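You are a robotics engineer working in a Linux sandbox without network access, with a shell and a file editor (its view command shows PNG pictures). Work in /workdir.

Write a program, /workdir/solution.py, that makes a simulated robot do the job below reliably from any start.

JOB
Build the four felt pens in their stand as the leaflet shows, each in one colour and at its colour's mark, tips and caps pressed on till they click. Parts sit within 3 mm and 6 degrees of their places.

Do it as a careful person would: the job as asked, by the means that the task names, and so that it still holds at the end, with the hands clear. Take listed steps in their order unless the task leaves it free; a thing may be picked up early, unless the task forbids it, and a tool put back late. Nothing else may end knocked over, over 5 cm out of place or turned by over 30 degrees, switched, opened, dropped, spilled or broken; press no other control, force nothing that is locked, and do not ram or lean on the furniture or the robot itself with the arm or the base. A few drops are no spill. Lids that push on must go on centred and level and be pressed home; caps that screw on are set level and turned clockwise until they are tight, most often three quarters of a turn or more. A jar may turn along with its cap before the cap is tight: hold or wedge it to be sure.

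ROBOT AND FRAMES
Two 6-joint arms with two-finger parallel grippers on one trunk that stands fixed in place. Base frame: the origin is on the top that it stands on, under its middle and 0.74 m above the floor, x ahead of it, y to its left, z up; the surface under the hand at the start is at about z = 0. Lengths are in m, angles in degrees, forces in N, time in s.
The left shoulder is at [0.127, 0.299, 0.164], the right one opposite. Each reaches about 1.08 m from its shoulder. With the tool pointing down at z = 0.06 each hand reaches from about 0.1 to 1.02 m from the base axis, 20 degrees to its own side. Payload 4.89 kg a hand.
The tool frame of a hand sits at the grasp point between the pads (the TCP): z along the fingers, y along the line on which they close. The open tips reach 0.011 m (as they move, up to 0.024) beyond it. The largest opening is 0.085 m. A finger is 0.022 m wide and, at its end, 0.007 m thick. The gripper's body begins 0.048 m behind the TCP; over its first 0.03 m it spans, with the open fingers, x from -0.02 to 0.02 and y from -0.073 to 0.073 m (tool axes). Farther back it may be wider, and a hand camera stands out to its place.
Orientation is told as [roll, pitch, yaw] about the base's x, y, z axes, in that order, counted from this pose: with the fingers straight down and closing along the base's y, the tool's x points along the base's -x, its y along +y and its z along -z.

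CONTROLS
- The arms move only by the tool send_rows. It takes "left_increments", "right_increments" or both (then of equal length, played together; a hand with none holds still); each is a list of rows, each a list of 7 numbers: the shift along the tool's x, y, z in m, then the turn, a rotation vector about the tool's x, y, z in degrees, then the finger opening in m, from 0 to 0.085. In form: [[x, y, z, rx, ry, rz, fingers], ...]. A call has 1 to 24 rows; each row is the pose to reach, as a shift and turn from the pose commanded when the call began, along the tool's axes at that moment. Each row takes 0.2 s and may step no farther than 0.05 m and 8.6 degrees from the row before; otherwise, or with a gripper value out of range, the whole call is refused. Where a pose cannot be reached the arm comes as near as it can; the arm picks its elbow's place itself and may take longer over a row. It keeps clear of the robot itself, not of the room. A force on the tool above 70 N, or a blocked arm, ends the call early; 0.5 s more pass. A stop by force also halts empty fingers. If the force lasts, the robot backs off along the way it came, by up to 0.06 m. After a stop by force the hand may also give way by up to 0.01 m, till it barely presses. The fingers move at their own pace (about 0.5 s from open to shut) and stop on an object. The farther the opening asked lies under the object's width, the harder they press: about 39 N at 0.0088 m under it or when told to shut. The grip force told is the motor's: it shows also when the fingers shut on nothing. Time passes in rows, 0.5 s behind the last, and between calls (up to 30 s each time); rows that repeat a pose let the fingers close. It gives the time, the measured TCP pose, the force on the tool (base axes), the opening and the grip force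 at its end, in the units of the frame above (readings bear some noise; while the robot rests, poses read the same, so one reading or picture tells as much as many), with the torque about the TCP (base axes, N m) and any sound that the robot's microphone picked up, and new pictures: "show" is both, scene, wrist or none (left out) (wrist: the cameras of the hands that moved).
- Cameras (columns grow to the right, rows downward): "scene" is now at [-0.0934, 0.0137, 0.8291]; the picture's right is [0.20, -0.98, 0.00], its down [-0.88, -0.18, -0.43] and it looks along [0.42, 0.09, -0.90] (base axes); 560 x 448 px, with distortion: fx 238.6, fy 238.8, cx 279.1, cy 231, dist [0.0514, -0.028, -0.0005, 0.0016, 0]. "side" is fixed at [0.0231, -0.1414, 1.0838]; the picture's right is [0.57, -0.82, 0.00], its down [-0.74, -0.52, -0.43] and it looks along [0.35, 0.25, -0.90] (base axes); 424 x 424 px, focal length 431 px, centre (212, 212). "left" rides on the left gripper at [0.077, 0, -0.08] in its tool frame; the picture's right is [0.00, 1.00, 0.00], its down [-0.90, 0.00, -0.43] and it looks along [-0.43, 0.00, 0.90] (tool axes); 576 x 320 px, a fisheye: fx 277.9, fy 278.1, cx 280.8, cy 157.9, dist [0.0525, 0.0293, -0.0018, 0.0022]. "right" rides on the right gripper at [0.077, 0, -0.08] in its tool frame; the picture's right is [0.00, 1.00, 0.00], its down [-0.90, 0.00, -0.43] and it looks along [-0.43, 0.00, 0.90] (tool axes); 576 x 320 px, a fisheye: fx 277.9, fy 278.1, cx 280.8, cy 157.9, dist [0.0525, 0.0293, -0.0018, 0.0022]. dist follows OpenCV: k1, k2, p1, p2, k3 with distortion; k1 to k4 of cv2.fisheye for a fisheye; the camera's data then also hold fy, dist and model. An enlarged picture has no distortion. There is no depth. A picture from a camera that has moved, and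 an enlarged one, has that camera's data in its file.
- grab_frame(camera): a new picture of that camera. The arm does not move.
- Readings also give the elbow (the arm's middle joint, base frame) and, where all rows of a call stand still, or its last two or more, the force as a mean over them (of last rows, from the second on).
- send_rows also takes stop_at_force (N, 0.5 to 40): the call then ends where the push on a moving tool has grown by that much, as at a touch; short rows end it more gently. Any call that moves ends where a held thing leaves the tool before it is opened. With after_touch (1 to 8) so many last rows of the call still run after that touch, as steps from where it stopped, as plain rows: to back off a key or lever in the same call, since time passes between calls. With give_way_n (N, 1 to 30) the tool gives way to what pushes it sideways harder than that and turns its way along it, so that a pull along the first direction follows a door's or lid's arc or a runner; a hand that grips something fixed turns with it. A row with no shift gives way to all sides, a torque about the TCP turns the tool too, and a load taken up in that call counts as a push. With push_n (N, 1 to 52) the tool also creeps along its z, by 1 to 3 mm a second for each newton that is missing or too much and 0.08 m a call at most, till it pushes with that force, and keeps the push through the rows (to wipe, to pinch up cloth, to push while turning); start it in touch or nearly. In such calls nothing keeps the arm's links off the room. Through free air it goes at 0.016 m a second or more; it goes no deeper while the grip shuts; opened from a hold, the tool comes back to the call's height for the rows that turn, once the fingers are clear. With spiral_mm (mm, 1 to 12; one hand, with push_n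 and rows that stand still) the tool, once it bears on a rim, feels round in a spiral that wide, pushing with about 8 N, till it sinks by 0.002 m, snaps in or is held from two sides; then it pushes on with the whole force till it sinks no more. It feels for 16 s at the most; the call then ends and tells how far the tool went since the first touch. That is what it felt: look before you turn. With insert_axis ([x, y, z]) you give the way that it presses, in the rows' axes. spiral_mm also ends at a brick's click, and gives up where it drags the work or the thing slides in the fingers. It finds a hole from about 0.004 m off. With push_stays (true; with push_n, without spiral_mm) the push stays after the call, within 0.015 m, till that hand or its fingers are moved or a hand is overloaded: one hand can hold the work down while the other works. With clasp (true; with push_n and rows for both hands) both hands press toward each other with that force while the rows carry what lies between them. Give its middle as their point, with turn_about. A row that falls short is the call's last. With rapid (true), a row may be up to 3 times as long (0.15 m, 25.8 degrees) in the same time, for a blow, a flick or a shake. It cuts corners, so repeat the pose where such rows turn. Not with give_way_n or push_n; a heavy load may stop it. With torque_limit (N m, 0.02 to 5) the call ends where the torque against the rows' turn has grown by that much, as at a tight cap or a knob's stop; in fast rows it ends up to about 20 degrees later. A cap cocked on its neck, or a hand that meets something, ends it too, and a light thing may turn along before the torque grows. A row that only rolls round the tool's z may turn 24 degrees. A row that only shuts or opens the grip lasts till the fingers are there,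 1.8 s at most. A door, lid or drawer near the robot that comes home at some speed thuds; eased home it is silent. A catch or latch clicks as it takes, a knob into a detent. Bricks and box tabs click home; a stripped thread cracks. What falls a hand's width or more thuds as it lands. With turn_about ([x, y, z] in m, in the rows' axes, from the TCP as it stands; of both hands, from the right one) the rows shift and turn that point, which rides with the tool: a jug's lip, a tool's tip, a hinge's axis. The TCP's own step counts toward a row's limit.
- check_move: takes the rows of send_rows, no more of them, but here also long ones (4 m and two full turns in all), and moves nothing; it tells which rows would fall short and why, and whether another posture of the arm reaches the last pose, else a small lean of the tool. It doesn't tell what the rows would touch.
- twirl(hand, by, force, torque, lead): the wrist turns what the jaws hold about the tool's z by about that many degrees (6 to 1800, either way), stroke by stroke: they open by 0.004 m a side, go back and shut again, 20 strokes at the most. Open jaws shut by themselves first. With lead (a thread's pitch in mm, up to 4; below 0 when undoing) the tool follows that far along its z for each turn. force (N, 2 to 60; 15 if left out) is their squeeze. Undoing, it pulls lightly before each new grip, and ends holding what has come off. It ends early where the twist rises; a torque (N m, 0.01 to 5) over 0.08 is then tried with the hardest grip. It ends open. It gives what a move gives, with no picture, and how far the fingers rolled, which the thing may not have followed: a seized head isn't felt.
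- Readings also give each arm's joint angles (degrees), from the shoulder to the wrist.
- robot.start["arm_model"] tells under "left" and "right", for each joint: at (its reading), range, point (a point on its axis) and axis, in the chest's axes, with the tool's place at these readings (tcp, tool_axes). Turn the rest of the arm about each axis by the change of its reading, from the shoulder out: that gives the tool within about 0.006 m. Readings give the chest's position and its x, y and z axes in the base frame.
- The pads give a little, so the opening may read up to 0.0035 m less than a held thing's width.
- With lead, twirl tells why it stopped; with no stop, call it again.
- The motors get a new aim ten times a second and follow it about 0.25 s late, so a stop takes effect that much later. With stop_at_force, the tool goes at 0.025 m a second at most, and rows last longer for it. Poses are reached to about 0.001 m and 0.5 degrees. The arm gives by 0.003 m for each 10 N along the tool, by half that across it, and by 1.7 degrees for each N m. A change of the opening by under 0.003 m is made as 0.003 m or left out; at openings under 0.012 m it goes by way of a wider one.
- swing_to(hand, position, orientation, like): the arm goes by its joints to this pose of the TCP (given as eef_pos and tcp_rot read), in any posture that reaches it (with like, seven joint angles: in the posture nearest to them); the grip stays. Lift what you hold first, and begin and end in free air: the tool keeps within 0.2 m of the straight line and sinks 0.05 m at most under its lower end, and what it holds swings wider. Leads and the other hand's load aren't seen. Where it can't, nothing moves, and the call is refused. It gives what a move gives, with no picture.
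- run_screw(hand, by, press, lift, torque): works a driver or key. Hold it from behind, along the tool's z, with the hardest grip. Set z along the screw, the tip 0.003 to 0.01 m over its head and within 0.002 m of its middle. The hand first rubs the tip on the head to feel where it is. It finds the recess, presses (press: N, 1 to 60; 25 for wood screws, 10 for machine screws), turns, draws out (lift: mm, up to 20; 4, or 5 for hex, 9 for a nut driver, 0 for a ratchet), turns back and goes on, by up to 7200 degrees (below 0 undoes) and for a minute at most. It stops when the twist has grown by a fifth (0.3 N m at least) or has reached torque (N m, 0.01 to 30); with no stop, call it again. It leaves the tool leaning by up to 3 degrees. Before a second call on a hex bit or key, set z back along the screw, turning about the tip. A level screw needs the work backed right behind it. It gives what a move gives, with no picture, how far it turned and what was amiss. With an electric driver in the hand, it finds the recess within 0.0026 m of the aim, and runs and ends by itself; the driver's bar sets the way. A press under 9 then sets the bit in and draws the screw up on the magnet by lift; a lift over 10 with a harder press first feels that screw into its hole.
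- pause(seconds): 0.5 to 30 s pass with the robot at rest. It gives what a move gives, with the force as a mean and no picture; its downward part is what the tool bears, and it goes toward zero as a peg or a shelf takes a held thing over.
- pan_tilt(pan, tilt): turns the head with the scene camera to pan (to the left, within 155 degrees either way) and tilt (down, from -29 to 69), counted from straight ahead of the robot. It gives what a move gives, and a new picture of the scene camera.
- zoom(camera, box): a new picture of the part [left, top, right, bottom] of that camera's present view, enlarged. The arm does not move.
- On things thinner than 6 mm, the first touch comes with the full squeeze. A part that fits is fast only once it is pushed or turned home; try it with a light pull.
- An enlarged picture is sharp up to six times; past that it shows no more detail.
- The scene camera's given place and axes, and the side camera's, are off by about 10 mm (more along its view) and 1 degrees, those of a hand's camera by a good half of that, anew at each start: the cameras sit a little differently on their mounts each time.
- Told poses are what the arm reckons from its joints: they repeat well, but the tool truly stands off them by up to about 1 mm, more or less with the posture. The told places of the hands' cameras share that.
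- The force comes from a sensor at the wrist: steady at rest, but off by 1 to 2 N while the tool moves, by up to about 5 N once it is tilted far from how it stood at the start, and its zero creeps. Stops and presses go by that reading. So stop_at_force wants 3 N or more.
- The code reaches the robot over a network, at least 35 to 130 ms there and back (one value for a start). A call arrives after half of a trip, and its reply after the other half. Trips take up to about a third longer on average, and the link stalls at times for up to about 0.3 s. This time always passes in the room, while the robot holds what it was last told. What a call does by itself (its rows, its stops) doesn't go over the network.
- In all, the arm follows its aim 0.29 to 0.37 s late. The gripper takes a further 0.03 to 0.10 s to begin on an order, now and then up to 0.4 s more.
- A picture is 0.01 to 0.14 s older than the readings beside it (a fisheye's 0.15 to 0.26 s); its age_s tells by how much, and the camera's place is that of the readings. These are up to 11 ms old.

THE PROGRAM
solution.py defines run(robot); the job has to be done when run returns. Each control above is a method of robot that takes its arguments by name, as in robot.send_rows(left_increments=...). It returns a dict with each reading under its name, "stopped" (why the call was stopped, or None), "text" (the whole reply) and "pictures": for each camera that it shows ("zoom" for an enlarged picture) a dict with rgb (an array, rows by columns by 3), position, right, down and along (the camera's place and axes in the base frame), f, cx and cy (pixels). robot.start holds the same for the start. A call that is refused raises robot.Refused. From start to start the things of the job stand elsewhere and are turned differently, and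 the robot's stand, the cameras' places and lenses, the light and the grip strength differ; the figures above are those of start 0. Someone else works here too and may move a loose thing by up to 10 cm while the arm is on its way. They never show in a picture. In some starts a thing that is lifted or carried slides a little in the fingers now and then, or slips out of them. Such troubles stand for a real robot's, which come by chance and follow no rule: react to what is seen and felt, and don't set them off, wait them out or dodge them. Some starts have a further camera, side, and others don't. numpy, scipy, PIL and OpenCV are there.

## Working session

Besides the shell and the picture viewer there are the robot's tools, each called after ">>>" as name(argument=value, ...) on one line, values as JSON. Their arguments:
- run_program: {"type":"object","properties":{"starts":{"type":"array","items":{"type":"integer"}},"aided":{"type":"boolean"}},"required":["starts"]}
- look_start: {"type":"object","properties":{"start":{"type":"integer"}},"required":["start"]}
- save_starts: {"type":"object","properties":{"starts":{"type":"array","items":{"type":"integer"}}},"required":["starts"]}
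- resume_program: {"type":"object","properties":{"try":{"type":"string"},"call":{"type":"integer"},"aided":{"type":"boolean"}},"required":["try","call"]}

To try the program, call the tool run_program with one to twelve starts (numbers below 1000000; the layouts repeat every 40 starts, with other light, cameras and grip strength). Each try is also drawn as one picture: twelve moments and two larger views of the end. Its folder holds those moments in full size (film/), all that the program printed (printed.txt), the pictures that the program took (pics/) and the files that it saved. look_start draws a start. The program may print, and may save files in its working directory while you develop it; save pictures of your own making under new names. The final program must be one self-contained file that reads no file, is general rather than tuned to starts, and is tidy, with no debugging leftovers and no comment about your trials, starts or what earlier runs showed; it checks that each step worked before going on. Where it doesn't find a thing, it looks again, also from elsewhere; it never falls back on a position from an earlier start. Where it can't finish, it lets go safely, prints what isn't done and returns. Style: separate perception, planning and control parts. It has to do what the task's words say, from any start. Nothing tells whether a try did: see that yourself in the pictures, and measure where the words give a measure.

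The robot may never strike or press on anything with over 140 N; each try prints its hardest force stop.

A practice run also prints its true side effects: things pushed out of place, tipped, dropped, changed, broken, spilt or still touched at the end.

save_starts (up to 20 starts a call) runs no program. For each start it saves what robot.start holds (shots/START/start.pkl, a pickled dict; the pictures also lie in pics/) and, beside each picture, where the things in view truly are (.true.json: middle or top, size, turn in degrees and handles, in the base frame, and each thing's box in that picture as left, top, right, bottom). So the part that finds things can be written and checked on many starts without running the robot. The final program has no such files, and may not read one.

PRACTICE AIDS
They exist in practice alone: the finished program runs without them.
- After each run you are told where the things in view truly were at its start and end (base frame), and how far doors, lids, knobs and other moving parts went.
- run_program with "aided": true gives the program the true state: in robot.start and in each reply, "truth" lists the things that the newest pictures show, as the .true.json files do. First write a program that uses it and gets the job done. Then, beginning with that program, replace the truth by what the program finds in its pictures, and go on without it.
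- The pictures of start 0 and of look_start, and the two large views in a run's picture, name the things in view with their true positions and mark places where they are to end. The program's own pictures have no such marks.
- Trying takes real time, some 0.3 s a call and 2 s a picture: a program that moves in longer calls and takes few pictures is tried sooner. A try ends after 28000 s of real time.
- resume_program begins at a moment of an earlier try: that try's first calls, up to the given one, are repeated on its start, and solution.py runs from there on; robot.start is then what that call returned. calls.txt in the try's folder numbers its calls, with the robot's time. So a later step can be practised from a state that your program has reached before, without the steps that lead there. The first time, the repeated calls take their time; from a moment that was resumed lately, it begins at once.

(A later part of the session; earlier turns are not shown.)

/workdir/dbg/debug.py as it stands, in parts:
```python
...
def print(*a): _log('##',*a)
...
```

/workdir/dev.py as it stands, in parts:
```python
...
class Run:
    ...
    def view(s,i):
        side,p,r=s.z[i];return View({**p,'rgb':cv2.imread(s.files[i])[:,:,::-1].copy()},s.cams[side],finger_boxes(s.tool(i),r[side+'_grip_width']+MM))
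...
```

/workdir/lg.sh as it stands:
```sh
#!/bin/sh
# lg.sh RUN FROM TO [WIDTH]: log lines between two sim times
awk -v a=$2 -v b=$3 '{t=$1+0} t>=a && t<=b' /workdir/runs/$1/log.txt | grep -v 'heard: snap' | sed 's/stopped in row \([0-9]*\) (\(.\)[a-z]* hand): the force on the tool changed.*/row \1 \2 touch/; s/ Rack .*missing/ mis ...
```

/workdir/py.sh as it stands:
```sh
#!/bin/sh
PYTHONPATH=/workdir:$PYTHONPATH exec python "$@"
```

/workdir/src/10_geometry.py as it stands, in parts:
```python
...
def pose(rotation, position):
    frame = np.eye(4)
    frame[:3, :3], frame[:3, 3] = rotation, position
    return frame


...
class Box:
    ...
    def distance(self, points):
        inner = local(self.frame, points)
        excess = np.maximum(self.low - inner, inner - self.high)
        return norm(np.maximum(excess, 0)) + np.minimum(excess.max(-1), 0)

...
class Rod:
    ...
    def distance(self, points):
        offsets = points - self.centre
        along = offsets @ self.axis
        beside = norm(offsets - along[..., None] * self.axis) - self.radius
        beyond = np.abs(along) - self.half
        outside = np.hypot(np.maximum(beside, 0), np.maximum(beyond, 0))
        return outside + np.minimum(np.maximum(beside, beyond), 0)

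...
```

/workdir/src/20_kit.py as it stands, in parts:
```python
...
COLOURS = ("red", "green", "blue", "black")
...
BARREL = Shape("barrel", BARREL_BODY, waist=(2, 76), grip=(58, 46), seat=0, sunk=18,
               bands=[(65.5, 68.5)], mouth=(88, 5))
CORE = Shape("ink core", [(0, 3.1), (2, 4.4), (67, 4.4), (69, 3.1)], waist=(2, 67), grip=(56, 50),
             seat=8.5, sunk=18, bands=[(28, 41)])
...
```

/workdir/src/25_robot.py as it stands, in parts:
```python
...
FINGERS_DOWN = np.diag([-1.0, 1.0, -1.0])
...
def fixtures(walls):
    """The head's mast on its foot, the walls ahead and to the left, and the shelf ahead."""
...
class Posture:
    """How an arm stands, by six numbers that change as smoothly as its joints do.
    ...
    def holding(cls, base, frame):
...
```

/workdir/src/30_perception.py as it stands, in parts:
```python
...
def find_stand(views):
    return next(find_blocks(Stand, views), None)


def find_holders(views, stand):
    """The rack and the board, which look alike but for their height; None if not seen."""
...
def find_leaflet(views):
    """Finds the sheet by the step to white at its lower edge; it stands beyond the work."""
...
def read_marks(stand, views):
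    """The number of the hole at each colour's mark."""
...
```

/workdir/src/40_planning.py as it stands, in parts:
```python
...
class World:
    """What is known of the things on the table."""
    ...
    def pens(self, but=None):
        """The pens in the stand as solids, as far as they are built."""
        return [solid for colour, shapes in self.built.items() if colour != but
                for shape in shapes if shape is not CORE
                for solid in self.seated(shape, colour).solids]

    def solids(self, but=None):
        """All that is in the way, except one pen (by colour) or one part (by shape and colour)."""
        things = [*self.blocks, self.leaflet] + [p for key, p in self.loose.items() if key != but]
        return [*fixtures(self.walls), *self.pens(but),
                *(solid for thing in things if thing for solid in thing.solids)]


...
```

>>> run_program(starts=[120,125,126,128,132,135,137,139])

```text
start 120: the program ran to its end; ended at 1429 s after 884 calls; force stops 0; side effects: none; picture: runs/030_start120/film.png
truly, at the start (base frame, m): pen stand middle [0.282, 0.122, 0.015], turned -77.0 degrees; felt pen barrel middle [0.343, 0.342, 0.048], turned -88.0 degrees; ink core middle [0.277, 0.395, 0.039], turned -88.0 degrees; felt pen barrel middle [0.338, 0.454, 0.048], turned -88.0 degrees; ink core middle [0.282, 0.283, 0.039], turned -88.0 degrees; felt pen barrel middle [0.346, 0.286, 0.048], turned -88.0 degrees; ink core middle [0.274, 0.451, 0.039], turned -88.0 degrees; felt pen barrel middle [0.341, 0.398, 0.048], turned -88.0 degrees; ink core middle [0.279, 0.339, 0.039], turned -88.0 degrees; felt pen tip middle [0.226, -0.283, 0.007], turned -79.0 degrees; felt pen cap middle [0.376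, -0.11, 0.025], turned 20.0 degrees; felt pen tip middle [0.197, -0.196, 0.007], turned 169.0 degrees; felt pen cap middle [0.338, -0.048, 0.025], turned -97.0 degrees; felt pen tip middle [0.201, -0.162, 0.007], turned 19.0 degrees; felt pen cap middle [0.315, -0.219, 0.025], turned -108.0 degrees; felt pen tip middle [0.182, -0.064, 0.007], turned 115.0 degrees
truly, at the end (base frame, m): pen stand middle [0.282, 0.122, 0.015], turned -77.0 degrees; felt pen barrel middle [0.273, 0.2, 0.048], turned -60.0 degrees; ink core middle [0.273, 0.201, 0.047], turned -165.0 degrees; felt pen barrel middle [0.284, 0.149, 0.048], turned -27.0 degrees; ink core middle [0.285, 0.15, 0.047], turned -28.0 degrees; felt pen barrel middle [0.296, 0.099, 0.048], turned -59.0 degrees; ink core middle [0.295, 0.099, 0.047], turned 133.0 degrees; felt pen barrel middle [0.307, 0.048, 0.048], turned -43.0 degrees; ink core middle [0.308, 0.048, 0.047], turned -97.0 degrees; felt pen tip middle [0.273, 0.2, 0.104], turned 75.0 degrees; felt pen cap middle [0.273, 0.199, 0.105], turned -75.0 degrees; felt pen tip middle [0.284, 0.149, 0.103], turned -120.0 degrees; felt pen cap middle [0.284, 0.148, 0.105], turned -77.0 degrees; felt pen tip middle [0.295, 0.099, 0.103], turned -152.0 degrees; felt pen cap middle [0.296, 0.098, 0.105], turned -77.0 degrees; felt pen tip middle [0.307, 0.048, 0.103], turned -149.0 degrees
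1429s c884 z99 All four pens are built. (0 setbacks, cpu 71)

start 125: the program ran to its end; ended at 1699 s after 973 calls; force stops 0; side effects: none; picture: runs/030_start125/film.png
truly, at the start (base frame, m): pen stand middle [0.293, 0.042, 0.015], turned 15.0 degrees; felt pen barrel middle [0.341, 0.293, 0.048], turned -86.0 degrees; ink core middle [0.273, 0.345, 0.039], turned -86.0 degrees; felt pen barrel middle [0.333, 0.405, 0.048], turned -86.0 degrees; ink core middle [0.28, 0.233, 0.039], turned -86.0 degrees; felt pen barrel middle [0.344, 0.237, 0.048], turned -86.0 degrees; ink core middle [0.27, 0.401, 0.039], turned -86.0 degrees; felt pen barrel middle [0.337, 0.349, 0.048], turned -86.0 degrees; ink core middle [0.277, 0.289, 0.039], turned -86.0 degrees; felt pen tip middle [0.234, -0.286, 0.007], turned -122.0 degrees; felt pen cap middle [0.309, -0.187, 0.025], turned -103.0 degrees; felt pen tip middle [0.229, -0.249, 0.007], turned -52.0 degrees; felt pen cap middle [0.421, -0.111, 0.008], turned 63.0 degrees; felt pen tip middle [0.239, -0.181, 0.007], turned -105.0 degrees; felt pen cap middle [0.319, -0.251, 0.025], turned 99.0 degrees; felt pen tip middle [0.283, -0.121, 0.027], turned -90.0 degrees
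truly, at the end (base frame, m): pen stand middle [0.293, 0.042, 0.015], turned 15.0 degrees; felt pen barrel middle [0.216, 0.029, 0.048], turned 3.0 degrees; ink core middle [0.216, 0.03, 0.047], turned 157.0 degrees; felt pen barrel middle [0.266, 0.043, 0.048], turned -43.0 degrees; ink core middle [0.266, 0.043, 0.047], turned -27.0 degrees; felt pen barrel middle [0.316, 0.057, 0.048], turned 13.0 degrees; ink core middle [0.316, 0.057, 0.047], turned 119.0 degrees; felt pen barrel middle [0.367, 0.07, 0.048], turned -33.0 degrees; ink core middle [0.367, 0.071, 0.047], turned -33.0 degrees; felt pen tip middle [0.216, 0.029, 0.103], turned 90.0 degrees; felt pen cap middle [0.217, 0.029, 0.105], turned 16.0 degrees; felt pen tip middle [0.266, 0.042, 0.103], turned -47.0 degrees; felt pen cap middle [0.267, 0.043, 0.105], turned 16.0 degrees; felt pen tip middle [0.316, 0.057, 0.103], turned 46.0 degrees; felt pen cap middle [0.318, 0.057, 0.105], turned 15.0 degrees; felt pen tip middle [0.367, 0.07, 0.103], turned 30.0 degrees
1699s c973 z109 All four pens are built. (0 setbacks, cpu 84)

start 126: the program ran to its end; ended at 1455 s after 906 calls; force stops 0; side effects: none; picture: runs/030_start126/film.png
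truly, at the start (base frame, m): pen stand middle [0.315, 0.134, 0.015], turned -124.0 degrees; felt pen barrel middle [0.348, 0.358, 0.048], turned -85.0 degrees; ink core middle [0.279, 0.409, 0.039], turned -85.0 degrees; felt pen barrel middle [0.339, 0.47, 0.048], turned -85.0 degrees; ink core middle [0.288, 0.297, 0.039], turned -85.0 degrees; felt pen barrel middle [0.352, 0.302, 0.048], turned -85.0 degrees; ink core middle [0.275, 0.464, 0.039], turned -85.0 degrees; felt pen barrel middle [0.343, 0.414, 0.048], turned -85.0 degrees; ink core middle [0.284, 0.353, 0.039], turned -85.0 degrees; felt pen tip middle [0.236, -0.279, 0.007], turned -96.0 degrees; felt pen cap middle [0.313, -0.122, 0.025], turned -90.0 degrees; felt pen tip middle [0.189, -0.189, 0.007], turned 64.0 degrees; felt pen cap middle [0.367, -0.064, 0.025], turned -180.0 degrees; felt pen tip middle [0.228, -0.093, 0.007], turned 41.0 degrees; felt pen cap middle [0.348, -0.183, 0.041], turned 0.0 degrees; felt pen tip middle [0.283, -0.071, 0.027], turned -90.0 degrees
truly, at the end (base frame, m): pen stand middle [0.315, 0.134, 0.015], turned -124.0 degrees; felt pen barrel middle [0.366, 0.194, 0.048], turned 35.0 degrees; ink core middle [0.366, 0.194, 0.047], turned 138.0 degrees; felt pen barrel middle [0.336, 0.151, 0.048], turned -26.0 degrees; ink core middle [0.336, 0.151, 0.047], turned -11.0 degrees; felt pen barrel middle [0.307, 0.108, 0.048], turned -103.0 degrees; ink core middle [0.307, 0.108, 0.047], turned 153.0 degrees; felt pen barrel middle [0.278, 0.065, 0.048], turned -40.0 degrees; ink core middle [0.278, 0.064, 0.047], turned -111.0 degrees; felt pen tip middle [0.366, 0.194, 0.103], turned -122.0 degrees; felt pen cap middle [0.365, 0.193, 0.105], turned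 -124.0 degrees; felt pen tip middle [0.336, 0.151, 0.103], turned -120.0 degrees; felt pen cap middle [0.335, 0.15, 0.105], turned -125.0 degrees; felt pen tip middle [0.308, 0.108, 0.103], turned 14.0 degrees; felt pen cap middle [0.307, 0.107, 0.105], turned -124.0 degrees; felt pen tip middle [0.278, 0.065, 0.103], turned -45.0 degrees
1455s c906 z105 All four pens are built. (1 setbacks, cpu 88)

start 128: the program ran to its end; ended at 1527 s after 899 calls; force stops 0; side effects: none; picture: runs/030_start128/film.png
truly, at the start (base frame, m): pen stand middle [0.285, 0.017, 0.015], turned 128.0 degrees; felt pen barrel middle [0.341, 0.253, 0.048], turned -95.0 degrees; ink core middle [0.282, 0.314, 0.039], turned -95.0 degrees; felt pen barrel middle [0.351, 0.364, 0.048], turned -95.0 degrees; ink core middle [0.272, 0.203, 0.039], turned -95.0 degrees; felt pen barrel middle [0.336, 0.197, 0.048], turned -95.0 degrees; ink core middle [0.287, 0.37, 0.039], turned -95.0 degrees; felt pen barrel middle [0.346, 0.309, 0.048], turned -95.0 degrees; ink core middle [0.277, 0.259, 0.039], turned -95.0 degrees; felt pen tip middle [0.283, -0.339, 0.027], turned -90.0 degrees; felt pen cap middle [0.367, -0.215, 0.025], turned -155.0 degrees; felt pen tip middle [0.233, -0.28, 0.007], turned -130.0 degrees; felt pen cap middle [0.321, -0.174, 0.025], turned -177.0 degrees; felt pen tip middle [0.283, -0.227, 0.027], turned -90.0 degrees; felt pen cap middle [0.313, -0.301, 0.025], turned -159.0 degrees; felt pen tip middle [0.196, -0.181, 0.007], turned -148.0 degrees
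truly, at the end (base frame, m): pen stand middle [0.285, 0.017, 0.015], turned 128.0 degrees; felt pen barrel middle [0.327, -0.05, 0.048], turned -47.0 degrees; ink core middle [0.327, -0.05, 0.047], turned -66.0 degrees; felt pen barrel middle [0.295, -0.008, 0.048], turned -48.0 degrees; ink core middle [0.295, -0.008, 0.047], turned -44.0 degrees; felt pen barrel middle [0.263, 0.032, 0.048], turned -49.0 degrees; ink core middle [0.262, 0.033, 0.047], turned -104.0 degrees; felt pen barrel middle [0.231, 0.074, 0.048], turned -48.0 degrees; ink core middle [0.231, 0.074, 0.047], turned -87.0 degrees; felt pen tip middle [0.327, -0.05, 0.103], turned -60.0 degrees; felt pen cap middle [0.326, -0.049, 0.105], turned 128.0 degrees; felt pen tip middle [0.295, -0.008, 0.103], turned -120.0 degrees; felt pen cap middle [0.294, -0.007, 0.105], turned 127.0 degrees; felt pen tip middle [0.263, 0.032, 0.103], turned 90.0 degrees; felt pen cap middle [0.262, 0.033, 0.105], turned 128.0 degrees; felt pen tip middle [0.231, 0.074, 0.103], turned 61.0 degrees
1527s c899 z97 All four pens are built. (0 setbacks, cpu 77)

start 132: the program ran to its end; ended at 1617 s after 964 calls; force stops 0; side effects: none; picture: runs/030_start132/film.png
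truly, at the start (base frame, m): pen stand middle [0.242, 0.091, 0.015], turned -154.0 degrees; felt pen barrel middle [0.28, 0.293, 0.048], turned -98.0 degrees; ink core middle [0.224, 0.357, 0.039], turned -98.0 degrees; felt pen barrel middle [0.295, 0.404, 0.048], turned -98.0 degrees; ink core middle [0.21, 0.246, 0.039], turned -98.0 degrees; felt pen barrel middle [0.273, 0.238, 0.048], turned -98.0 degrees; ink core middle [0.232, 0.412, 0.039], turned -98.0 degrees; felt pen barrel middle [0.288, 0.349, 0.048], turned -98.0 degrees; ink core middle [0.217, 0.301, 0.039], turned -98.0 degrees; felt pen tip middle [0.255, -0.332, 0.007], turned -162.0 degrees; felt pen cap middle [0.384, -0.15, 0.008], turned 19.0 degrees; felt pen tip middle [0.158, -0.198, 0.007], turned 153.0 degrees; felt pen cap middle [0.273, -0.097, 0.025], turned -152.0 degrees; felt pen tip middle [0.233, -0.177, 0.027], turned -90.0 degrees; felt pen cap middle [0.298, -0.233, 0.041], turned 0.0 degrees; felt pen tip middle [0.233, -0.121, 0.027], turned -90.0 degrees
truly, at the end (base frame, m): pen stand middle [0.242, 0.091, 0.015], turned -154.0 degrees; felt pen barrel middle [0.316, 0.118, 0.048], turned -7.0 degrees; ink core middle [0.316, 0.118, 0.047], turned 72.0 degrees; felt pen barrel middle [0.269, 0.096, 0.048], turned -7.0 degrees; ink core middle [0.27, 0.096, 0.047], turned -87.0 degrees; felt pen barrel middle [0.222, 0.072, 0.048], turned -5.0 degrees; ink core middle [0.222, 0.072, 0.047], turned 77.0 degrees; felt pen barrel middle [0.175, 0.049, 0.048], turned -115.0 degrees; ink core middle [0.176, 0.05, 0.047], turned 114.0 degrees; felt pen tip middle [0.316, 0.118, 0.103], turned 165.0 degrees; felt pen cap middle [0.315, 0.118, 0.105], turned -154.0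 degrees; felt pen tip middle [0.269, 0.096, 0.103], turned -135.0 degrees; felt pen cap middle [0.268, 0.095, 0.105], turned -155.0 degrees; felt pen cap middle [0.221, 0.072, 0.105], turned -153.0 degrees; felt pen cap middle [0.174, 0.049, 0.105], turned -154.0 degrees; barrel block middle [0.252, 0.325, 0.011], turned -98.0 degrees
1617s c964 z114 All four pens are built. (2 setbacks, cpu 110)

start 135: the program ran to its end; ended at 2374 s after 1386 calls; force stops 0; side effects: none; picture: runs/030_start135/film.png
truly, at the start (base frame, m): pen stand middle [0.264, 0.022, 0.015], turned 12.0 degrees; felt pen barrel middle [0.332, 0.213, 0.048], turned -90.0 degrees; ink core middle [0.268, 0.27, 0.039], turned -90.0 degrees; felt pen barrel middle [0.332, 0.325, 0.048], turned -90.0 degrees; ink core middle [0.267, 0.158, 0.039], turned -90.0 degrees; felt pen barrel middle [0.331, 0.157, 0.048], turned -90.0 degrees; ink core middle [0.268, 0.326, 0.039], turned -90.0 degrees; felt pen barrel middle [0.332, 0.269, 0.048], turned -90.0 degrees; ink core middle [0.268, 0.214, 0.039], turned -90.0 degrees; felt pen tip middle [0.282, -0.434, 0.007], turned 1.0 degrees; felt pen cap middle [0.348, -0.277, 0.041], turned 0.0 degrees; felt pen tip middle [0.242, -0.347, 0.007], turned 86.0 degrees; felt pen cap middle [0.336, -0.17, 0.008], turned 95.0 degrees; felt pen tip middle [0.233, -0.3, 0.007], turned 97.0 degrees; felt pen cap middle [0.426, -0.33, 0.008], turned -119.0 degrees; felt pen tip middle [0.283, -0.221, 0.027], turned -90.0 degrees
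truly, at the end (base frame, m): pen stand middle [0.264, 0.022, 0.015], turned 12.0 degrees; felt pen barrel middle [0.186, 0.015, 0.048], turned -15.0 degrees; ink core middle [0.186, 0.014, 0.047], turned -43.0 degrees; felt pen barrel middle [0.237, 0.025, 0.048], turned -92.0 degrees; ink core middle [0.237, 0.025, 0.047], turned -83.0 degrees; felt pen barrel middle [0.288, 0.035, 0.048], turned -15.0 degrees; ink core middle [0.288, 0.036, 0.047], turned 102.0 degrees; felt pen barrel middle [0.339, 0.046, 0.048], turned -31.0 degrees; ink core middle [0.339, 0.045, 0.047], turned -32.0 degrees; felt pen tip middle [0.186, 0.014, 0.103], turned -151.0 degrees; felt pen cap middle [0.187, 0.015, 0.105], turned 12.0 degrees; felt pen tip middle [0.237, 0.025, 0.104], turned 32.0 degrees; felt pen cap middle [0.239, 0.025, 0.105], turned 13.0 degrees; felt pen tip middle [0.288, 0.035, 0.103], turned -155.0 degrees; felt pen cap middle [0.289, 0.036, 0.105], turned 12.0 degrees; felt pen tip middle [0.339, 0.046, 0.103], turned 44.0 degrees
2374s c1386 z161 All four pens are built. (3 setbacks, cpu 157)

start 137: the program ran to its end; ended at 1746 s after 1070 calls; force stops 0; side effects: none; picture: runs/030_start137/film.png
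truly, at the start (base frame, m): pen stand middle [0.332, 0.007, 0.015], turned -142.0 degrees; felt pen barrel middle [0.326, 0.22, 0.048], turned -89.0 degrees; ink core middle [0.261, 0.275, 0.039], turned -89.0 degrees; felt pen barrel middle [0.324, 0.332, 0.048], turned -89.0 degrees; ink core middle [0.262, 0.163, 0.039], turned -89.0 degrees; felt pen barrel middle [0.326, 0.164, 0.048], turned -89.0 degrees; ink core middle [0.26, 0.331, 0.039], turned -89.0 degrees; felt pen barrel middle [0.325, 0.276, 0.048], turned -89.0 degrees; ink core middle [0.262, 0.219, 0.039], turned -89.0 degrees; felt pen tip middle [0.247, -0.388, 0.007], turned 104.0 degrees; felt pen cap middle [0.392, -0.211, 0.008], turned -1.0 degrees; felt pen tip middle [0.206, -0.309, 0.007], turned 46.0 degrees; felt pen cap middle [0.302, -0.112, 0.008], turned 85.0 degrees; felt pen tip middle [0.242, -0.218, 0.007], turned -84.0 degrees; felt pen cap middle [0.348, -0.283, 0.041], turned 0.0 degrees; felt pen tip middle [0.236, -0.173, 0.007], turned -123.0 degrees
truly, at the end (base frame, m): pen stand middle [0.331, 0.008, 0.015], turned -142.0 degrees; felt pen barrel middle [0.398, 0.05, 0.048], turned 18.0 degrees; ink core middle [0.398, 0.05, 0.047], turned -45.0 degrees; felt pen barrel middle [0.356, 0.018, 0.048], turned -45.0 degrees; ink core middle [0.357, 0.018, 0.047], turned -43.0 degrees; felt pen barrel middle [0.315, -0.014, 0.048], turned 10.0 degrees; ink core middle [0.315, -0.013, 0.047], turned 132.0 degrees; felt pen barrel middle [0.274, -0.046, 0.048], turned -46.0 degrees; ink core middle [0.274, -0.046, 0.047], turned -40.0 degrees; felt pen tip middle [0.398, 0.05, 0.103], turned -26.0 degrees; felt pen cap middle [0.397, 0.049, 0.105], turned -143.0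 degrees; felt pen tip middle [0.356, 0.018, 0.103], turned -150.0 degrees; felt pen cap middle [0.355, 0.017, 0.105], turned -142.0 degrees; felt pen tip middle [0.315, -0.014, 0.103], turned -90.0 degrees; felt pen cap middle [0.314, -0.014, 0.105], turned -142.0 degrees; felt pen tip middle [0.274, -0.046, 0.103], turned -91.0 degrees
1746s c1070 z120 All four pens are built. (3 setbacks, cpu 96)

start 139: the program ran to its end; ended at 1469 s after 939 calls; force stops 0; side effects: none; picture: runs/030_start139/film.png
truly, at the start (base frame, m): pen stand middle [0.342, 0.077, 0.015], turned -5.0 degrees; felt pen barrel middle [0.343, 0.294, 0.048], turned -97.0 degrees; ink core middle [0.287, 0.358, 0.039], turned -97.0 degrees; felt pen barrel middle [0.357, 0.405, 0.048], turned -97.0 degrees; ink core middle [0.273, 0.247, 0.039], turned -97.0 degrees; felt pen barrel middle [0.336, 0.239, 0.048], turned -97.0 degrees; ink core middle [0.294, 0.413, 0.039], turned -97.0 degrees; felt pen barrel middle [0.35, 0.35, 0.048], turned -97.0 degrees; ink core middle [0.28, 0.302, 0.039], turned -97.0 degrees; felt pen tip middle [0.283, -0.289, 0.027], turned -90.0 degrees; felt pen cap middle [0.348, -0.177, 0.041], turned 0.0 degrees; felt pen tip middle [0.225, -0.199, 0.007], turned 144.0 degrees; felt pen cap middle [0.354, -0.103, 0.025], turned -140.0 degrees; felt pen tip middle [0.196, -0.155, 0.007], turned 80.0 degrees; felt pen cap middle [0.375, -0.216, 0.025], turned 35.0 degrees; felt pen tip middle [0.237, -0.11, 0.007], turned -119.0 degrees
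truly, at the end (base frame, m): pen stand middle [0.342, 0.077, 0.015], turned -5.0 degrees; felt pen barrel middle [0.266, 0.092, 0.048], turned -34.0 degrees; ink core middle [0.266, 0.092, 0.047], turned -117.0 degrees; felt pen barrel middle [0.317, 0.087, 0.048], turned -37.0 degrees; ink core middle [0.318, 0.088, 0.047], turned -51.0 degrees; felt pen barrel middle [0.369, 0.082, 0.048], turned -36.0 degrees; ink core middle [0.369, 0.083, 0.047], turned -97.0 degrees; felt pen barrel middle [0.421, 0.077, 0.048], turned -41.0 degrees; ink core middle [0.421, 0.076, 0.047], turned -57.0 degrees; felt pen tip middle [0.266, 0.092, 0.103], turned -60.0 degrees; felt pen cap middle [0.267, 0.092, 0.105], turned -6.0 degrees; felt pen tip middle [0.317, 0.087, 0.104], turned -118.0 degrees; felt pen cap middle [0.319, 0.087, 0.105], turned -5.0 degrees; felt pen tip middle [0.369, 0.082, 0.103], turned -90.0 degrees; felt pen cap middle [0.37, 0.082, 0.105], turned -5.0 degrees; felt pen tip middle [0.421, 0.077, 0.103], turned -155.0 degrees
1469s c939 z106 All four pens are built. (0 setbacks, cpu 80)
```

```bash
cd /workdir && cp solution.py runs/good_030.py; for r in runs/030_*; do echo $r; grep '##' $r/log.txt | cut -c1-200; echo "   snaps: $(grep -c 'heard' $r/log.txt) $(grep heard $r/log.txt | sed 's/.*heard: //' | cut -c1-30 | sort | uniq -c | tr '\n' ';')"; grep -E 'DONE .* (tip|cap) 0' $r/log.txt; done
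```

```text
runs/030_start120
1429s c884 z99 ## All four pens are built.
   snaps: 8       8 snap;
runs/030_start125
1699s c973 z109 ## All four pens are built.
   snaps: 8       8 snap;
runs/030_start126
683s c420 z53 ## Looking again, since the green tip is not where it was.
1455s c906 z105 ## All four pens are built.
   snaps: 8       8 snap;
runs/030_start128
1527s c899 z97 ## All four pens are built.
   snaps: 8       8 snap;
runs/030_start132
543s c330 z45 ## Looking again, since the black ink core is not where it was.
1228s c723 z86 ## Looking again, since the hand was stopped on its way.
1617s c964 z114 ## All four pens are built.
   snaps: 8       8 snap;
runs/030_start135
913s c521 z71 ## Looking again, since the blue tip is missing.
1396s c788 z98 ## Looking again, since the hand was stopped on its way.
1400s c791 z98 ## The green tip slipped out of the fingers.
2374s c1386 z161 ## All four pens are built.
   snaps: 9       8 snap;      1 thud;
runs/030_start137
686s c417 z53 ## LEANT ['the left forearm leant on something, up to 10 N']
687s c418 z53 ## LEANT ['the left forearm leant on something, up to 11 N']
689s c419 z53 ## LEANT ['the left forearm leant on something, up to 16 N']
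1746s c1070 z120 ## All four pens are built.
   snaps: 8       8 snap;
runs/030_start139
1469s c939 z106 ## All four pens are built.
   snaps: 8       8 snap;
```

View /workdir/runs/030_start132/film.png

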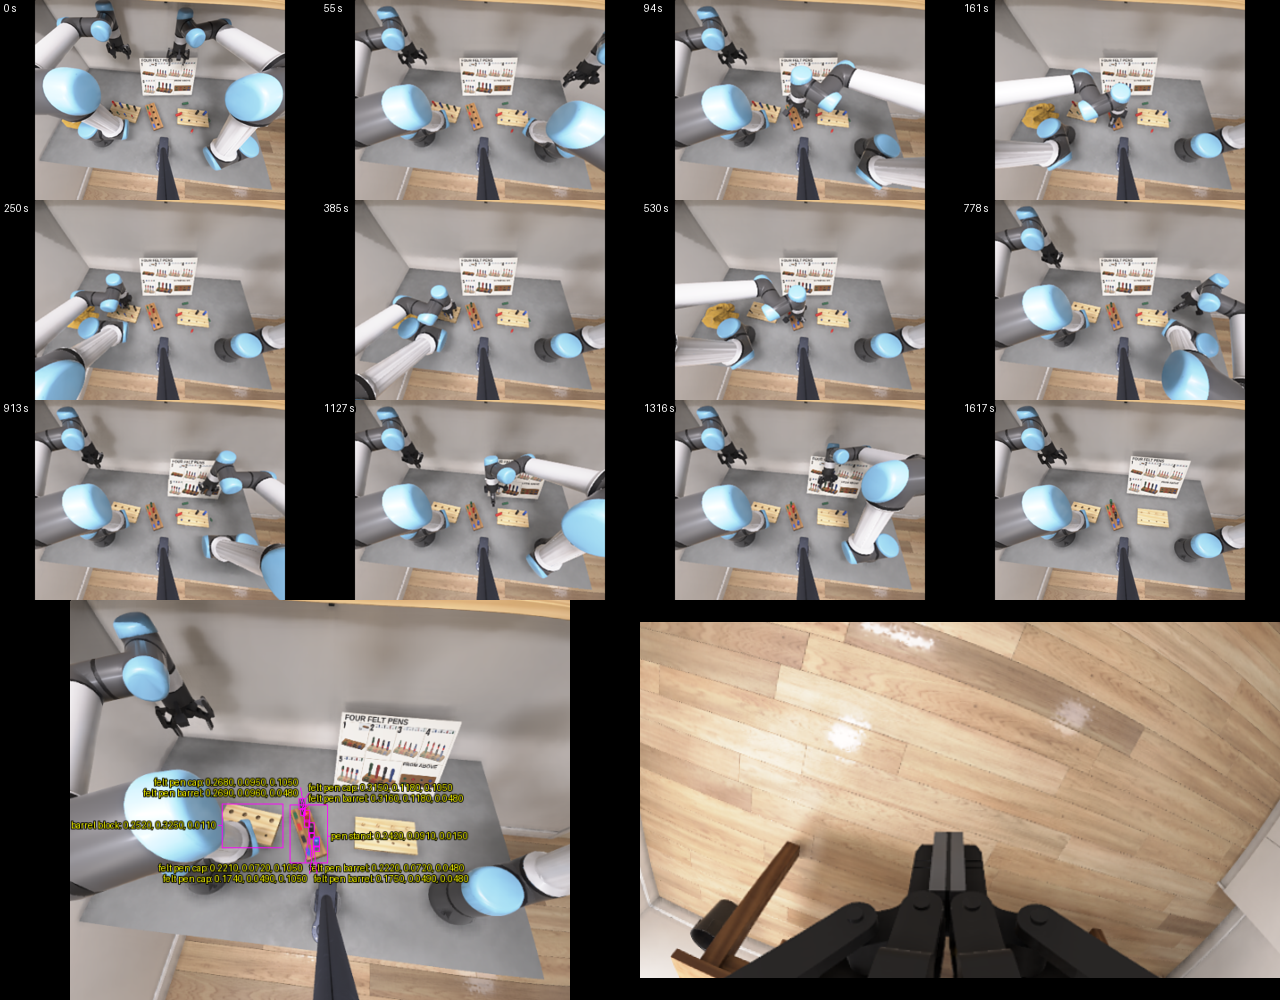

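```bash
cd /workdir; ./lg.sh 030_start137 660 720 170; echo ------; grep -E 'stock|walls' runs/030_start137/log.txt | cut -c1-220;  echo ------; grep -E 'stock|walls' runs/030_start132/log.txt | cut -c1-220; ./lg.sh 030_start132 1195 1290 170
```

```text
682s c415 z53   confirm left green tip [-1.7 1.6 0.0] 0.91 tilt 45 open [16.0]
686s c417 z53 ## LEANT ['the left forearm leant on something, up to 10 N']
687s c418 z53 ## LEANT ['the left forearm leant on something, up to 11 N']
689s c419 z53 ## LEANT ['the left forearm leant on something, up to 16 N']
691s c420 z53 pick True left green tip w [13.5] [-4.9 -0.4 33.1][0.71 -0.00 -0.71]
700s c425 z54   held 0.66 foot [-0.2 -0.3 0.3] tilt [1.0 -0.1 1.0]
700s c425 z54   seat [396.4 50.5 83.6] stand 0.78 [-1.7 1.2 0.3] pen 0.77 [0.3 -0.3 -0.0]
716s c438 z54   press 1 zero -0.6 11.3/-1 10.2/2 9.5/4 8.6/6 8.4/8 7.2/10 6.6/13 6.1/16 5.4/18 1.9/13 2.2/3 2.4/-0
716s c438 z54 insert True green tip off [0.1 0.0 1.4] F [-0.7 0.5 -0.1]
719s c440 z54 DONE green tip 1
------
19s c9 z0 walls [728.0 728.0]
160s c105 z22 stock Stand [332.1 7.8 0.3] -141.6 Rack [291.5 248.6 0.1] 90.7 Board [315.0 -254.6 0.3] -90.0 Leaflet [512.8 41.6 0.0] 2.0 missing []
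------
23s c10 z0 walls [682.0 788.0]
161s c106 z22 stock Stand [242.9 92.8 0.8] -153.7 Rack [253.0 326.7 0.9] 82.5 Board [265.3 -204.4 -0.1] -90.0 Leaflet [453.4 -1.0 0.0] 7.0 missing []
593s c368 z53 stock Stand [242.7 92.7 0.7] -153.7 Rack [252.9 326.8 0.9] 82.6 Board [265.2 -204.4 -0.3] -90.0 Leaflet [452.2 7.7 0.0] 7.0 missing []
1281s c762 z94 stock Stand [242.6 92.7 0.1] -153.7 Rack [252.8 326.9 0.5] 82.6 Board [265.1 -204.1 -0.1] -90.1 Leaflet [468.3 -204.3 0.0] -1.0 missing []
1200s c699 z84   stop: row 6 r touch
1201s c700 z84   gap [1.2] F [-0.9 -0.3 1.4] stand 0.80 [0.2 0.1 0.3]
1212s c710 z84   press 1 zero 0.4 5.1/3 4.9/7 4.8/10 4.4/14 4.3/17 4.2/19 3.3/22 3.5/13 4.0/4 3.9/1
1217s c715 z85   clip -1.1 red cap [269.2 95.9 103.5] yaw -20 pitch 90.0 0.79
1217s c715 z85 DONE red cap 1
1227s c722 z86   stop: row 2 r touch
1228s c723 z86 ## Looking again, since the hand was stopped on its way.
1228s c723 z86   last fits {'Stand': 0.92, 'Board': 0.9, 'Part': 0.98, 'Rack': 0.57} red cap [269.2 95.9 103.5] yaw -20 pitch 90.0 0.79
1281s c762 z94   seen bla-cap:0.95 gre-cap:0.95 blu-cap:0.85 bla-cap:0.45
1281s c762 z94   seen gre-cap:0.83
1281s c762 z94 stock Stand [242.6 92.7 0.1] -153.7 missing []
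```

```bash
cd /workdir && cat exp/rec.py; ./py.sh exp/rec.py 030_start137 408 424 | cut -c1-260
```

```text
import pickle,sys
st,rec=pickle.load(open(f'/workdir/runs/{sys.argv[1]}/rec.pkl','rb'))
a,b=int(sys.argv[2]),int(sys.argv[3])
for i,(n,kw,r) in enumerate(rec,1):
    if a<=i<=b:
        print(i,n,{k:(len(v),[round(x,4) for x in v[-1]]) if 'increments' in k else v for k,v in kw.items()})
        print('    ',(r if isinstance(r,str) else r['text'].replace('\n',' | '))[:int(sys.argv[4]) if len(sys.argv)>4 else 900])
408 send_rows {'right_increments': (20, [0.2552, -0.3904, -0.0627, -27.7153, -18.8135, 81.3809, 0.085])}
     t: 662.9 | left_eef_pos: [0.4407, 0.4707, 0.3001] | left_tcp_rot: [0.0, 0.1, 28.1] | left_force: [-0.3, -0.1, -0.1] | left_torque: [0.03, -0.03, 0.01] | left_grip_width: 0.0 | left_grasp_force: 32.3 | left_joint angles: [-28.0, -17.9, 0.0, 111.8, 93.8, 90
409 send_rows {'right_increments': (18, [0.1365, -0.4831, -0.0325, -8.6326, -12.6502, 72.8623, 0.085])}
     t: 667.2 | left_eef_pos: [0.4407, 0.4706, 0.2997] | left_tcp_rot: [0.0, 0.1, 28.1] | left_force: [-0.2, -0.2, 0.0] | left_mean force: [-0.15, -0.21, 0.06] | left_torque: [0.05, -0.03, 0.01] | left_grip_width: 0.0 | left_grasp_force: 32.2 | left_joint angl
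410 check_move {'left_increments': (24, [0.572, -0.6598, 0.2737, 40.3852, -31.5914, 97.9444, 0.0])}
     every row is in reach
411 send_rows {'left_increments': (20, [0.0906, -0.4322, 0.0722, 13.6638, -21.3179, 54.7069, 0.016])}
     t: 672.5 | left_eef_pos: [0.5634, 0.0464, 0.2268] | left_tcp_rot: [-2.3, -24.2, -27.1] | left_force: [0.0, -0.2, 1.0] | left_torque: [0.08, 0.06, 0.02] | left_grip_width: 0.0159 | left_grasp_force: 0.0 | left_joint angles: [22.6, 9.3, 0.0, 107.5, 140.7, 8
412 send_rows {'left_increments': (18, [0.1232, -0.5225, 0.0775, 25.7383, -18.484, 40.7324, 0.016])}
     t: 676.9 | left_eef_pos: [0.2454, -0.3804, 0.1245] | left_tcp_rot: [-0.2, -44.7, -75.8] | left_force: [-0.3, -0.2, 0.0] | left_torque: [0.04, -0.02, 0.08] | left_grip_width: 0.0159 | left_grasp_force: 0.0 | left_joint angles: [65.3, 40.2, 0.0, 91.8, 176.1
413 send_rows {'left_increments': (14, [0.0454, 0.0, 0.0457, 0.0, 0.0, 0.0, 0.016]), 'stop_at_force': 9}
     t: 680.6 | left_eef_pos: [0.2449, -0.3806, 0.0604] | left_tcp_rot: [-0.3, -44.7, -75.8] | left_force: [-0.2, -0.1, 0.3] | left_torque: [0.07, -0.02, 0.08] | left_grip_width: 0.0159 | left_grasp_force: 0.0 | left_joint angles: [65.3, 46.3, 0.0, 92.4, 182.9
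414 pause {'seconds': 0.5}
     t: 681.7 | left_eef_pos: [0.2449, -0.3806, 0.0605] | left_tcp_rot: [-0.3, -44.7, -75.8] | left_force: [-0.4, -0.3, 0.4] | left_mean force: [-0.24, -0.18, 0.32] | left_torque: [0.11, -0.03, 0.1] | left_grip_width: 0.0159 | left_grasp_force: 0.0 | left_join
415 zoom {'camera': 'left', 'box': [198, 69, 329, 200]}
     4.19 times; it has an f, cx and cy of its own
416 send_rows {'left_increments': (4, [0.0107, -0.0007, 0.008, -0.2075, -0.1152, 0.0935, 0.016]), 'stop_at_force': 4}
     t: 683.4 | left_eef_pos: [0.2439, -0.379, 0.0469] | left_tcp_rot: [0.4, -44.8, -76.2] | left_force: [-0.2, -0.2, -0.3] | left_torque: [0.02, -0.02, 0.06] | left_grip_width: 0.0159 | left_grasp_force: 0.0 | left_joint angles: [65.5, 47.6, 0.0, 92.8, 184.7,
417 send_rows {'left_increments': (8, [0.0148, 0.0, 0.0149, -0.0, 0.0, 0.0, 0.016]), 'stop_at_force': 4}
     t: 685.7 | left_eef_pos: [0.2444, -0.3785, 0.027] | left_tcp_rot: [0.4, -44.9, -76.3] | left_force: [-0.1, -0.7, 0.1] | left_torque: [0.13, 0.01, 0.08] | left_grip_width: 0.0159 | left_grasp_force: 0.0 | left_joint angles: [65.4, 49.7, 0.0, 92.7, 186.9, 8
418 send_rows {'left_increments': (2, [0.0, 0.0, 0.0, 0.0, 0.0, 0.0, 0.0114])}
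     t: 687.3 | left_eef_pos: [0.244, -0.3791, 0.0274] | left_tcp_rot: [0.4, -45.1, -76.3] | left_force: [-0.2, -0.2, 0.0] | left_mean force: [-0.16, -0.33, 0.2] | left_torque: [0.07, -0.01, 0.08] | left_grip_width: 0.0135 | left_grasp_force: 19.5 | left_joint
419 send_rows {'left_increments': (2, [0.0, 0.0, 0.0, 0.0, 0.0, 0.0, 0.0])}
     t: 688.8 | left_eef_pos: [0.2441, -0.3784, 0.0267] | left_tcp_rot: [-0.2, -44.9, -75.8] | left_force: [0.0, -0.8, 1.9] | left_mean force: [-0.13, -0.66, 1.2] | left_torque: [0.05, -0.01, 0.06] | left_grip_width: 0.0135 | left_grasp_force: 42.7 | left_join
420 send_rows {'left_increments': (6, [-0.0241, 0.0, -0.0242, 0.0, 0.0, 0.0, 0.0])}
     t: 690.8 | left_eef_pos: [0.2436, -0.3789, 0.0599] | left_tcp_rot: [-0.2, -44.9, -75.8] | left_force: [-0.3, -0.1, -0.6] | left_torque: [0.01, -0.03, 0.05] | left_grip_width: 0.0135 | left_grasp_force: 42.9 | left_joint angles: [65.4, 46.2, 0.0, 92.9, 183
421 check_move {'left_increments': (24, [0.2238, 0.2681, -0.2925, 0.0551, 84.4219, -50.8896, 0.0])}
     every row is in reach
422 send_rows {'left_increments': (20, [0.0745, 0.2058, -0.227, -5.4512, 51.8141, -30.0708, 0.0])}
     t: 695.8 | left_eef_pos: [0.3907, -0.1219, 0.1694] | left_tcp_rot: [-3.9, 9.3, -47.3] | left_force: [-0.9, -0.1, -0.2] | left_torque: [0.04, -0.13, 0.02] | left_grip_width: 0.0135 | left_grasp_force: 42.9 | left_joint angles: [45.0, 25.9, 0.0, 82.2, 98.6,
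423 send_rows {'left_increments': (14, [0.0978, 0.1303, 0.035, 4.2385, 34.8227, -17.0045, 0.0])}
     t: 699.3 | left_eef_pos: [0.4141, 0.0406, 0.1415] | left_tcp_rot: [0.1, 45.0, -29.7] | left_force: [-0.7, 1.0, -0.5] | left_torque: [-0.04, -0.01, 0.08] | left_grip_width: 0.0135 | left_grasp_force: 42.8 | left_joint angles: [31.4, 33.2, 0.0, 77.1, 65.3, 
424 pause {'seconds': 0.5}
     t: 700.4 | left_eef_pos: [0.414, 0.0407, 0.1414] | left_tcp_rot: [0.1, 45.0, -29.7] | left_force: [-0.7, 1.1, -0.6] | left_mean force: [-0.77, 1.02, -0.7] | left_torque: [-0.06, -0.01, 0.09] | left_grip_width: 0.0135 | left_grasp_force: 43.2 | left_joint 
```

```bash
cd /workdir && cat > exp/h4.py <<'EOF'
from dev import *
R=Run('030_start137')
r=R.rec[418][2];print(r['text'])
fr=pose(Rotation.from_euler('xyz',r['left_tcp_rot'],degrees=True).as_matrix()@FINGERS_DOWN,r['left_eef_pos'])
base=np.add(R.start["arm_model"]['left']["point"][0], R.start["chest position"])
P=Posture.holding(base,fr);print(P.values, 'ease',P.ease)
V=[R.view(i) for i in range(R.o,R.o+8)]
w=World();w.stand=find_stand(V);w.rack,w.board=find_holders(V,w.stand);w.leaflet=find_leaflet(V);w.holes=read_marks(w.stand,V)
for c in COLOURS: w.built[c]=[BARREL,CORE]
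names=['col','shoulder','upper','fore','w1','w2','w3']
for n,rod in zip(names,P.upper_rods+P.wrist_rods):
    a,b=rod.centre-rod.half*rod.axis,rod.centre+rod.half*rod.axis
    pts=np.linspace(a,b,40)
    print(n,a*1e3,b*1e3,'pens',[round(s.distance(pts).min()*1e3) for s in w.pens()],'leaflet',round(w.leaflet.solids[0].distance(pts).min()*1e3),'fix',[round(s.distance(pts).min()*1e3) for s in fixtures(w.walls)])
print(w.stand.holes*1e3)
print(R.start['arm_model']['left'])
EOF
./py.sh exp/h4.py; ls runs/030_start137/film; cat runs/030_start137/calls.txt | sed -n 415,422p | cut -c1-200
```

```text
t: 688.8
left_eef_pos: [0.2441, -0.3784, 0.0267]
left_tcp_rot: [-0.2, -44.9, -75.8]
left_force: [0.0, -0.8, 1.9]
left_mean force: [-0.13, -0.66, 1.2]
left_torque: [0.05, -0.01, 0.06]
left_grip_width: 0.0135
left_grasp_force: 42.7
left_joint angles: [65.3, 49.7, 0.0, 92.8, 186.9, 82.4, -7.5]
left_elbow: [0.1893, 0.1231, 0.4389]
right_eef_pos: [-0.3444, -0.7097, 0.3031]
right_tcp_rot: [0.0, 0.0, -160.0]
right_force: [0.5, 0.2, 0.5]
right_mean force: [0.41, 0.16, 0.36]
right_torque: [-0.04, 0.07, -0.03]
right_grip_width: 0.0852
right_grasp_force: 0.1
right_joint angles: [-160.0, -1.4, 0.0, 97.8, 96.4, 90.0, 0.0]
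right_elbow: [0.0721, -0.423, 0.589]
left joints allow a turn about the tool's z of: [160.0, -180.0]
the left forearm leant on something, up to 16 N
chest position: [-0.0001, 0.0, 0.1639]
chest axes: [[1.0, 0.0, 0.0], [0.0, 1.0, 0.0], [0.0, 0.0, 1.0]]
head pan, tilt: [-10.3, 68.8]
[-1.1  0.6  0.   0.8 -0.1  0.1] ease 0.09570347282671494
col [ 59.9 420.    0. ] [ 59.9 420.  223.9] pens [492, 493, 506, 496] leaflet 465 fix [375, 398, 601, 392, 540, 220, 438]
shoulder [ 59.9 420.  163.9] [-121.8  336.5  163.9] pens [497, 498, 511, 501] leaflet 492 fix [320, 312, 603, 324, 540, 220, 496]
upper [-61.9 364.1 163.9] [ 73.4  69.6 438.8] pens [434, 456, 404, 416] leaflet 576 fix [276, 73, 274, 270, 527, 276, 232]
fore [195.2 125.5 438.8] [295.  -91.7 128.2] pens [122, 169, 54, 80] leaflet 252 fix [255, 206, 339, 217, 305, 515, 206]
w1 [344.9 -68.8 128.2] [ 173.2 -147.7  128.2] pens [87, 127, 54, 64] leaflet 209 fix [185, 200, 607, 156, 255, 709, 517]
w2 [ 156.8 -111.9   89.7] [ 203.  -212.6  198.1] pens [230, 282, 127, 179] leaflet 364 fix [144, 166, 566, 117, 397, 752, 447]
w3 [ 193.2 -172.9  239.2] [ 227.1 -309.9   97.5] pens [284, 329, 201, 241] leaflet 328 fix [264, 232, 516, 228, 373, 813, 406]
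[[398.2  49.9  30.4]
 [357.4  17.6  30.4]
 [316.6 -14.6  30.4]
 [275.8 -46.9  30.3]]
{'at': [10.96, 1.41, 0.0, 93.93, 95.26, 90.0, 10.92], 'range': [[-170.0, 170.0], [-95.0, 112.0], [0.0, 0.0], [2.0, 164.0], [-66.0, 273.0], [-170.0, 170.0], [-175.0, 175.0]], 'point': [[0.06, 0.42, 0.0], [0.0338, 0.2845, 0.0], [0.0338, 0.2845, 0.0], [0.0689, 0.4111, 0.4249], [0.4521, 0.3369, 0.3885], [0.4279, 0.2122, 0.3885], [0.526, 0.1932, 0.2883]], 'axis': [[0.0, 0.0, -1.0], [0.1902, 0.9817, 0.0], [0.0, 0.0, 0.0], [0.1902, 0.9817, 0.0], [-0.1902, -0.9817, 0.0], [0.9817, -0.1902, -0.0013], [0.0012, -0.0003, 1.0]], 'slides': [False, False, False, False, False, False, False], 'tcp': [0.5258, 0.1933, 0.1463], 'tool_axes': [[-1.0, 0.0007, 0.0012], [0.0007, 1.0, 0.0003], [-0.0012, 0.0003, -1.0]]}
00_0s.png
01_46s.png
02_92s.png
03_160s.png
04_280s.png
05_437s.png
06_599s.png
07_785s.png
08_966s.png
09_1191s.png
10_1466s.png
11_1746s.png
415 681.8 s zoom
416 683.4 s send_rows
417 685.7 s send_rows
418 687.3 s send_rows
419 688.8 s send_rows
420 690.8 s send_rows
421 691.1 s check_move
422 695.8 s send_rows
```

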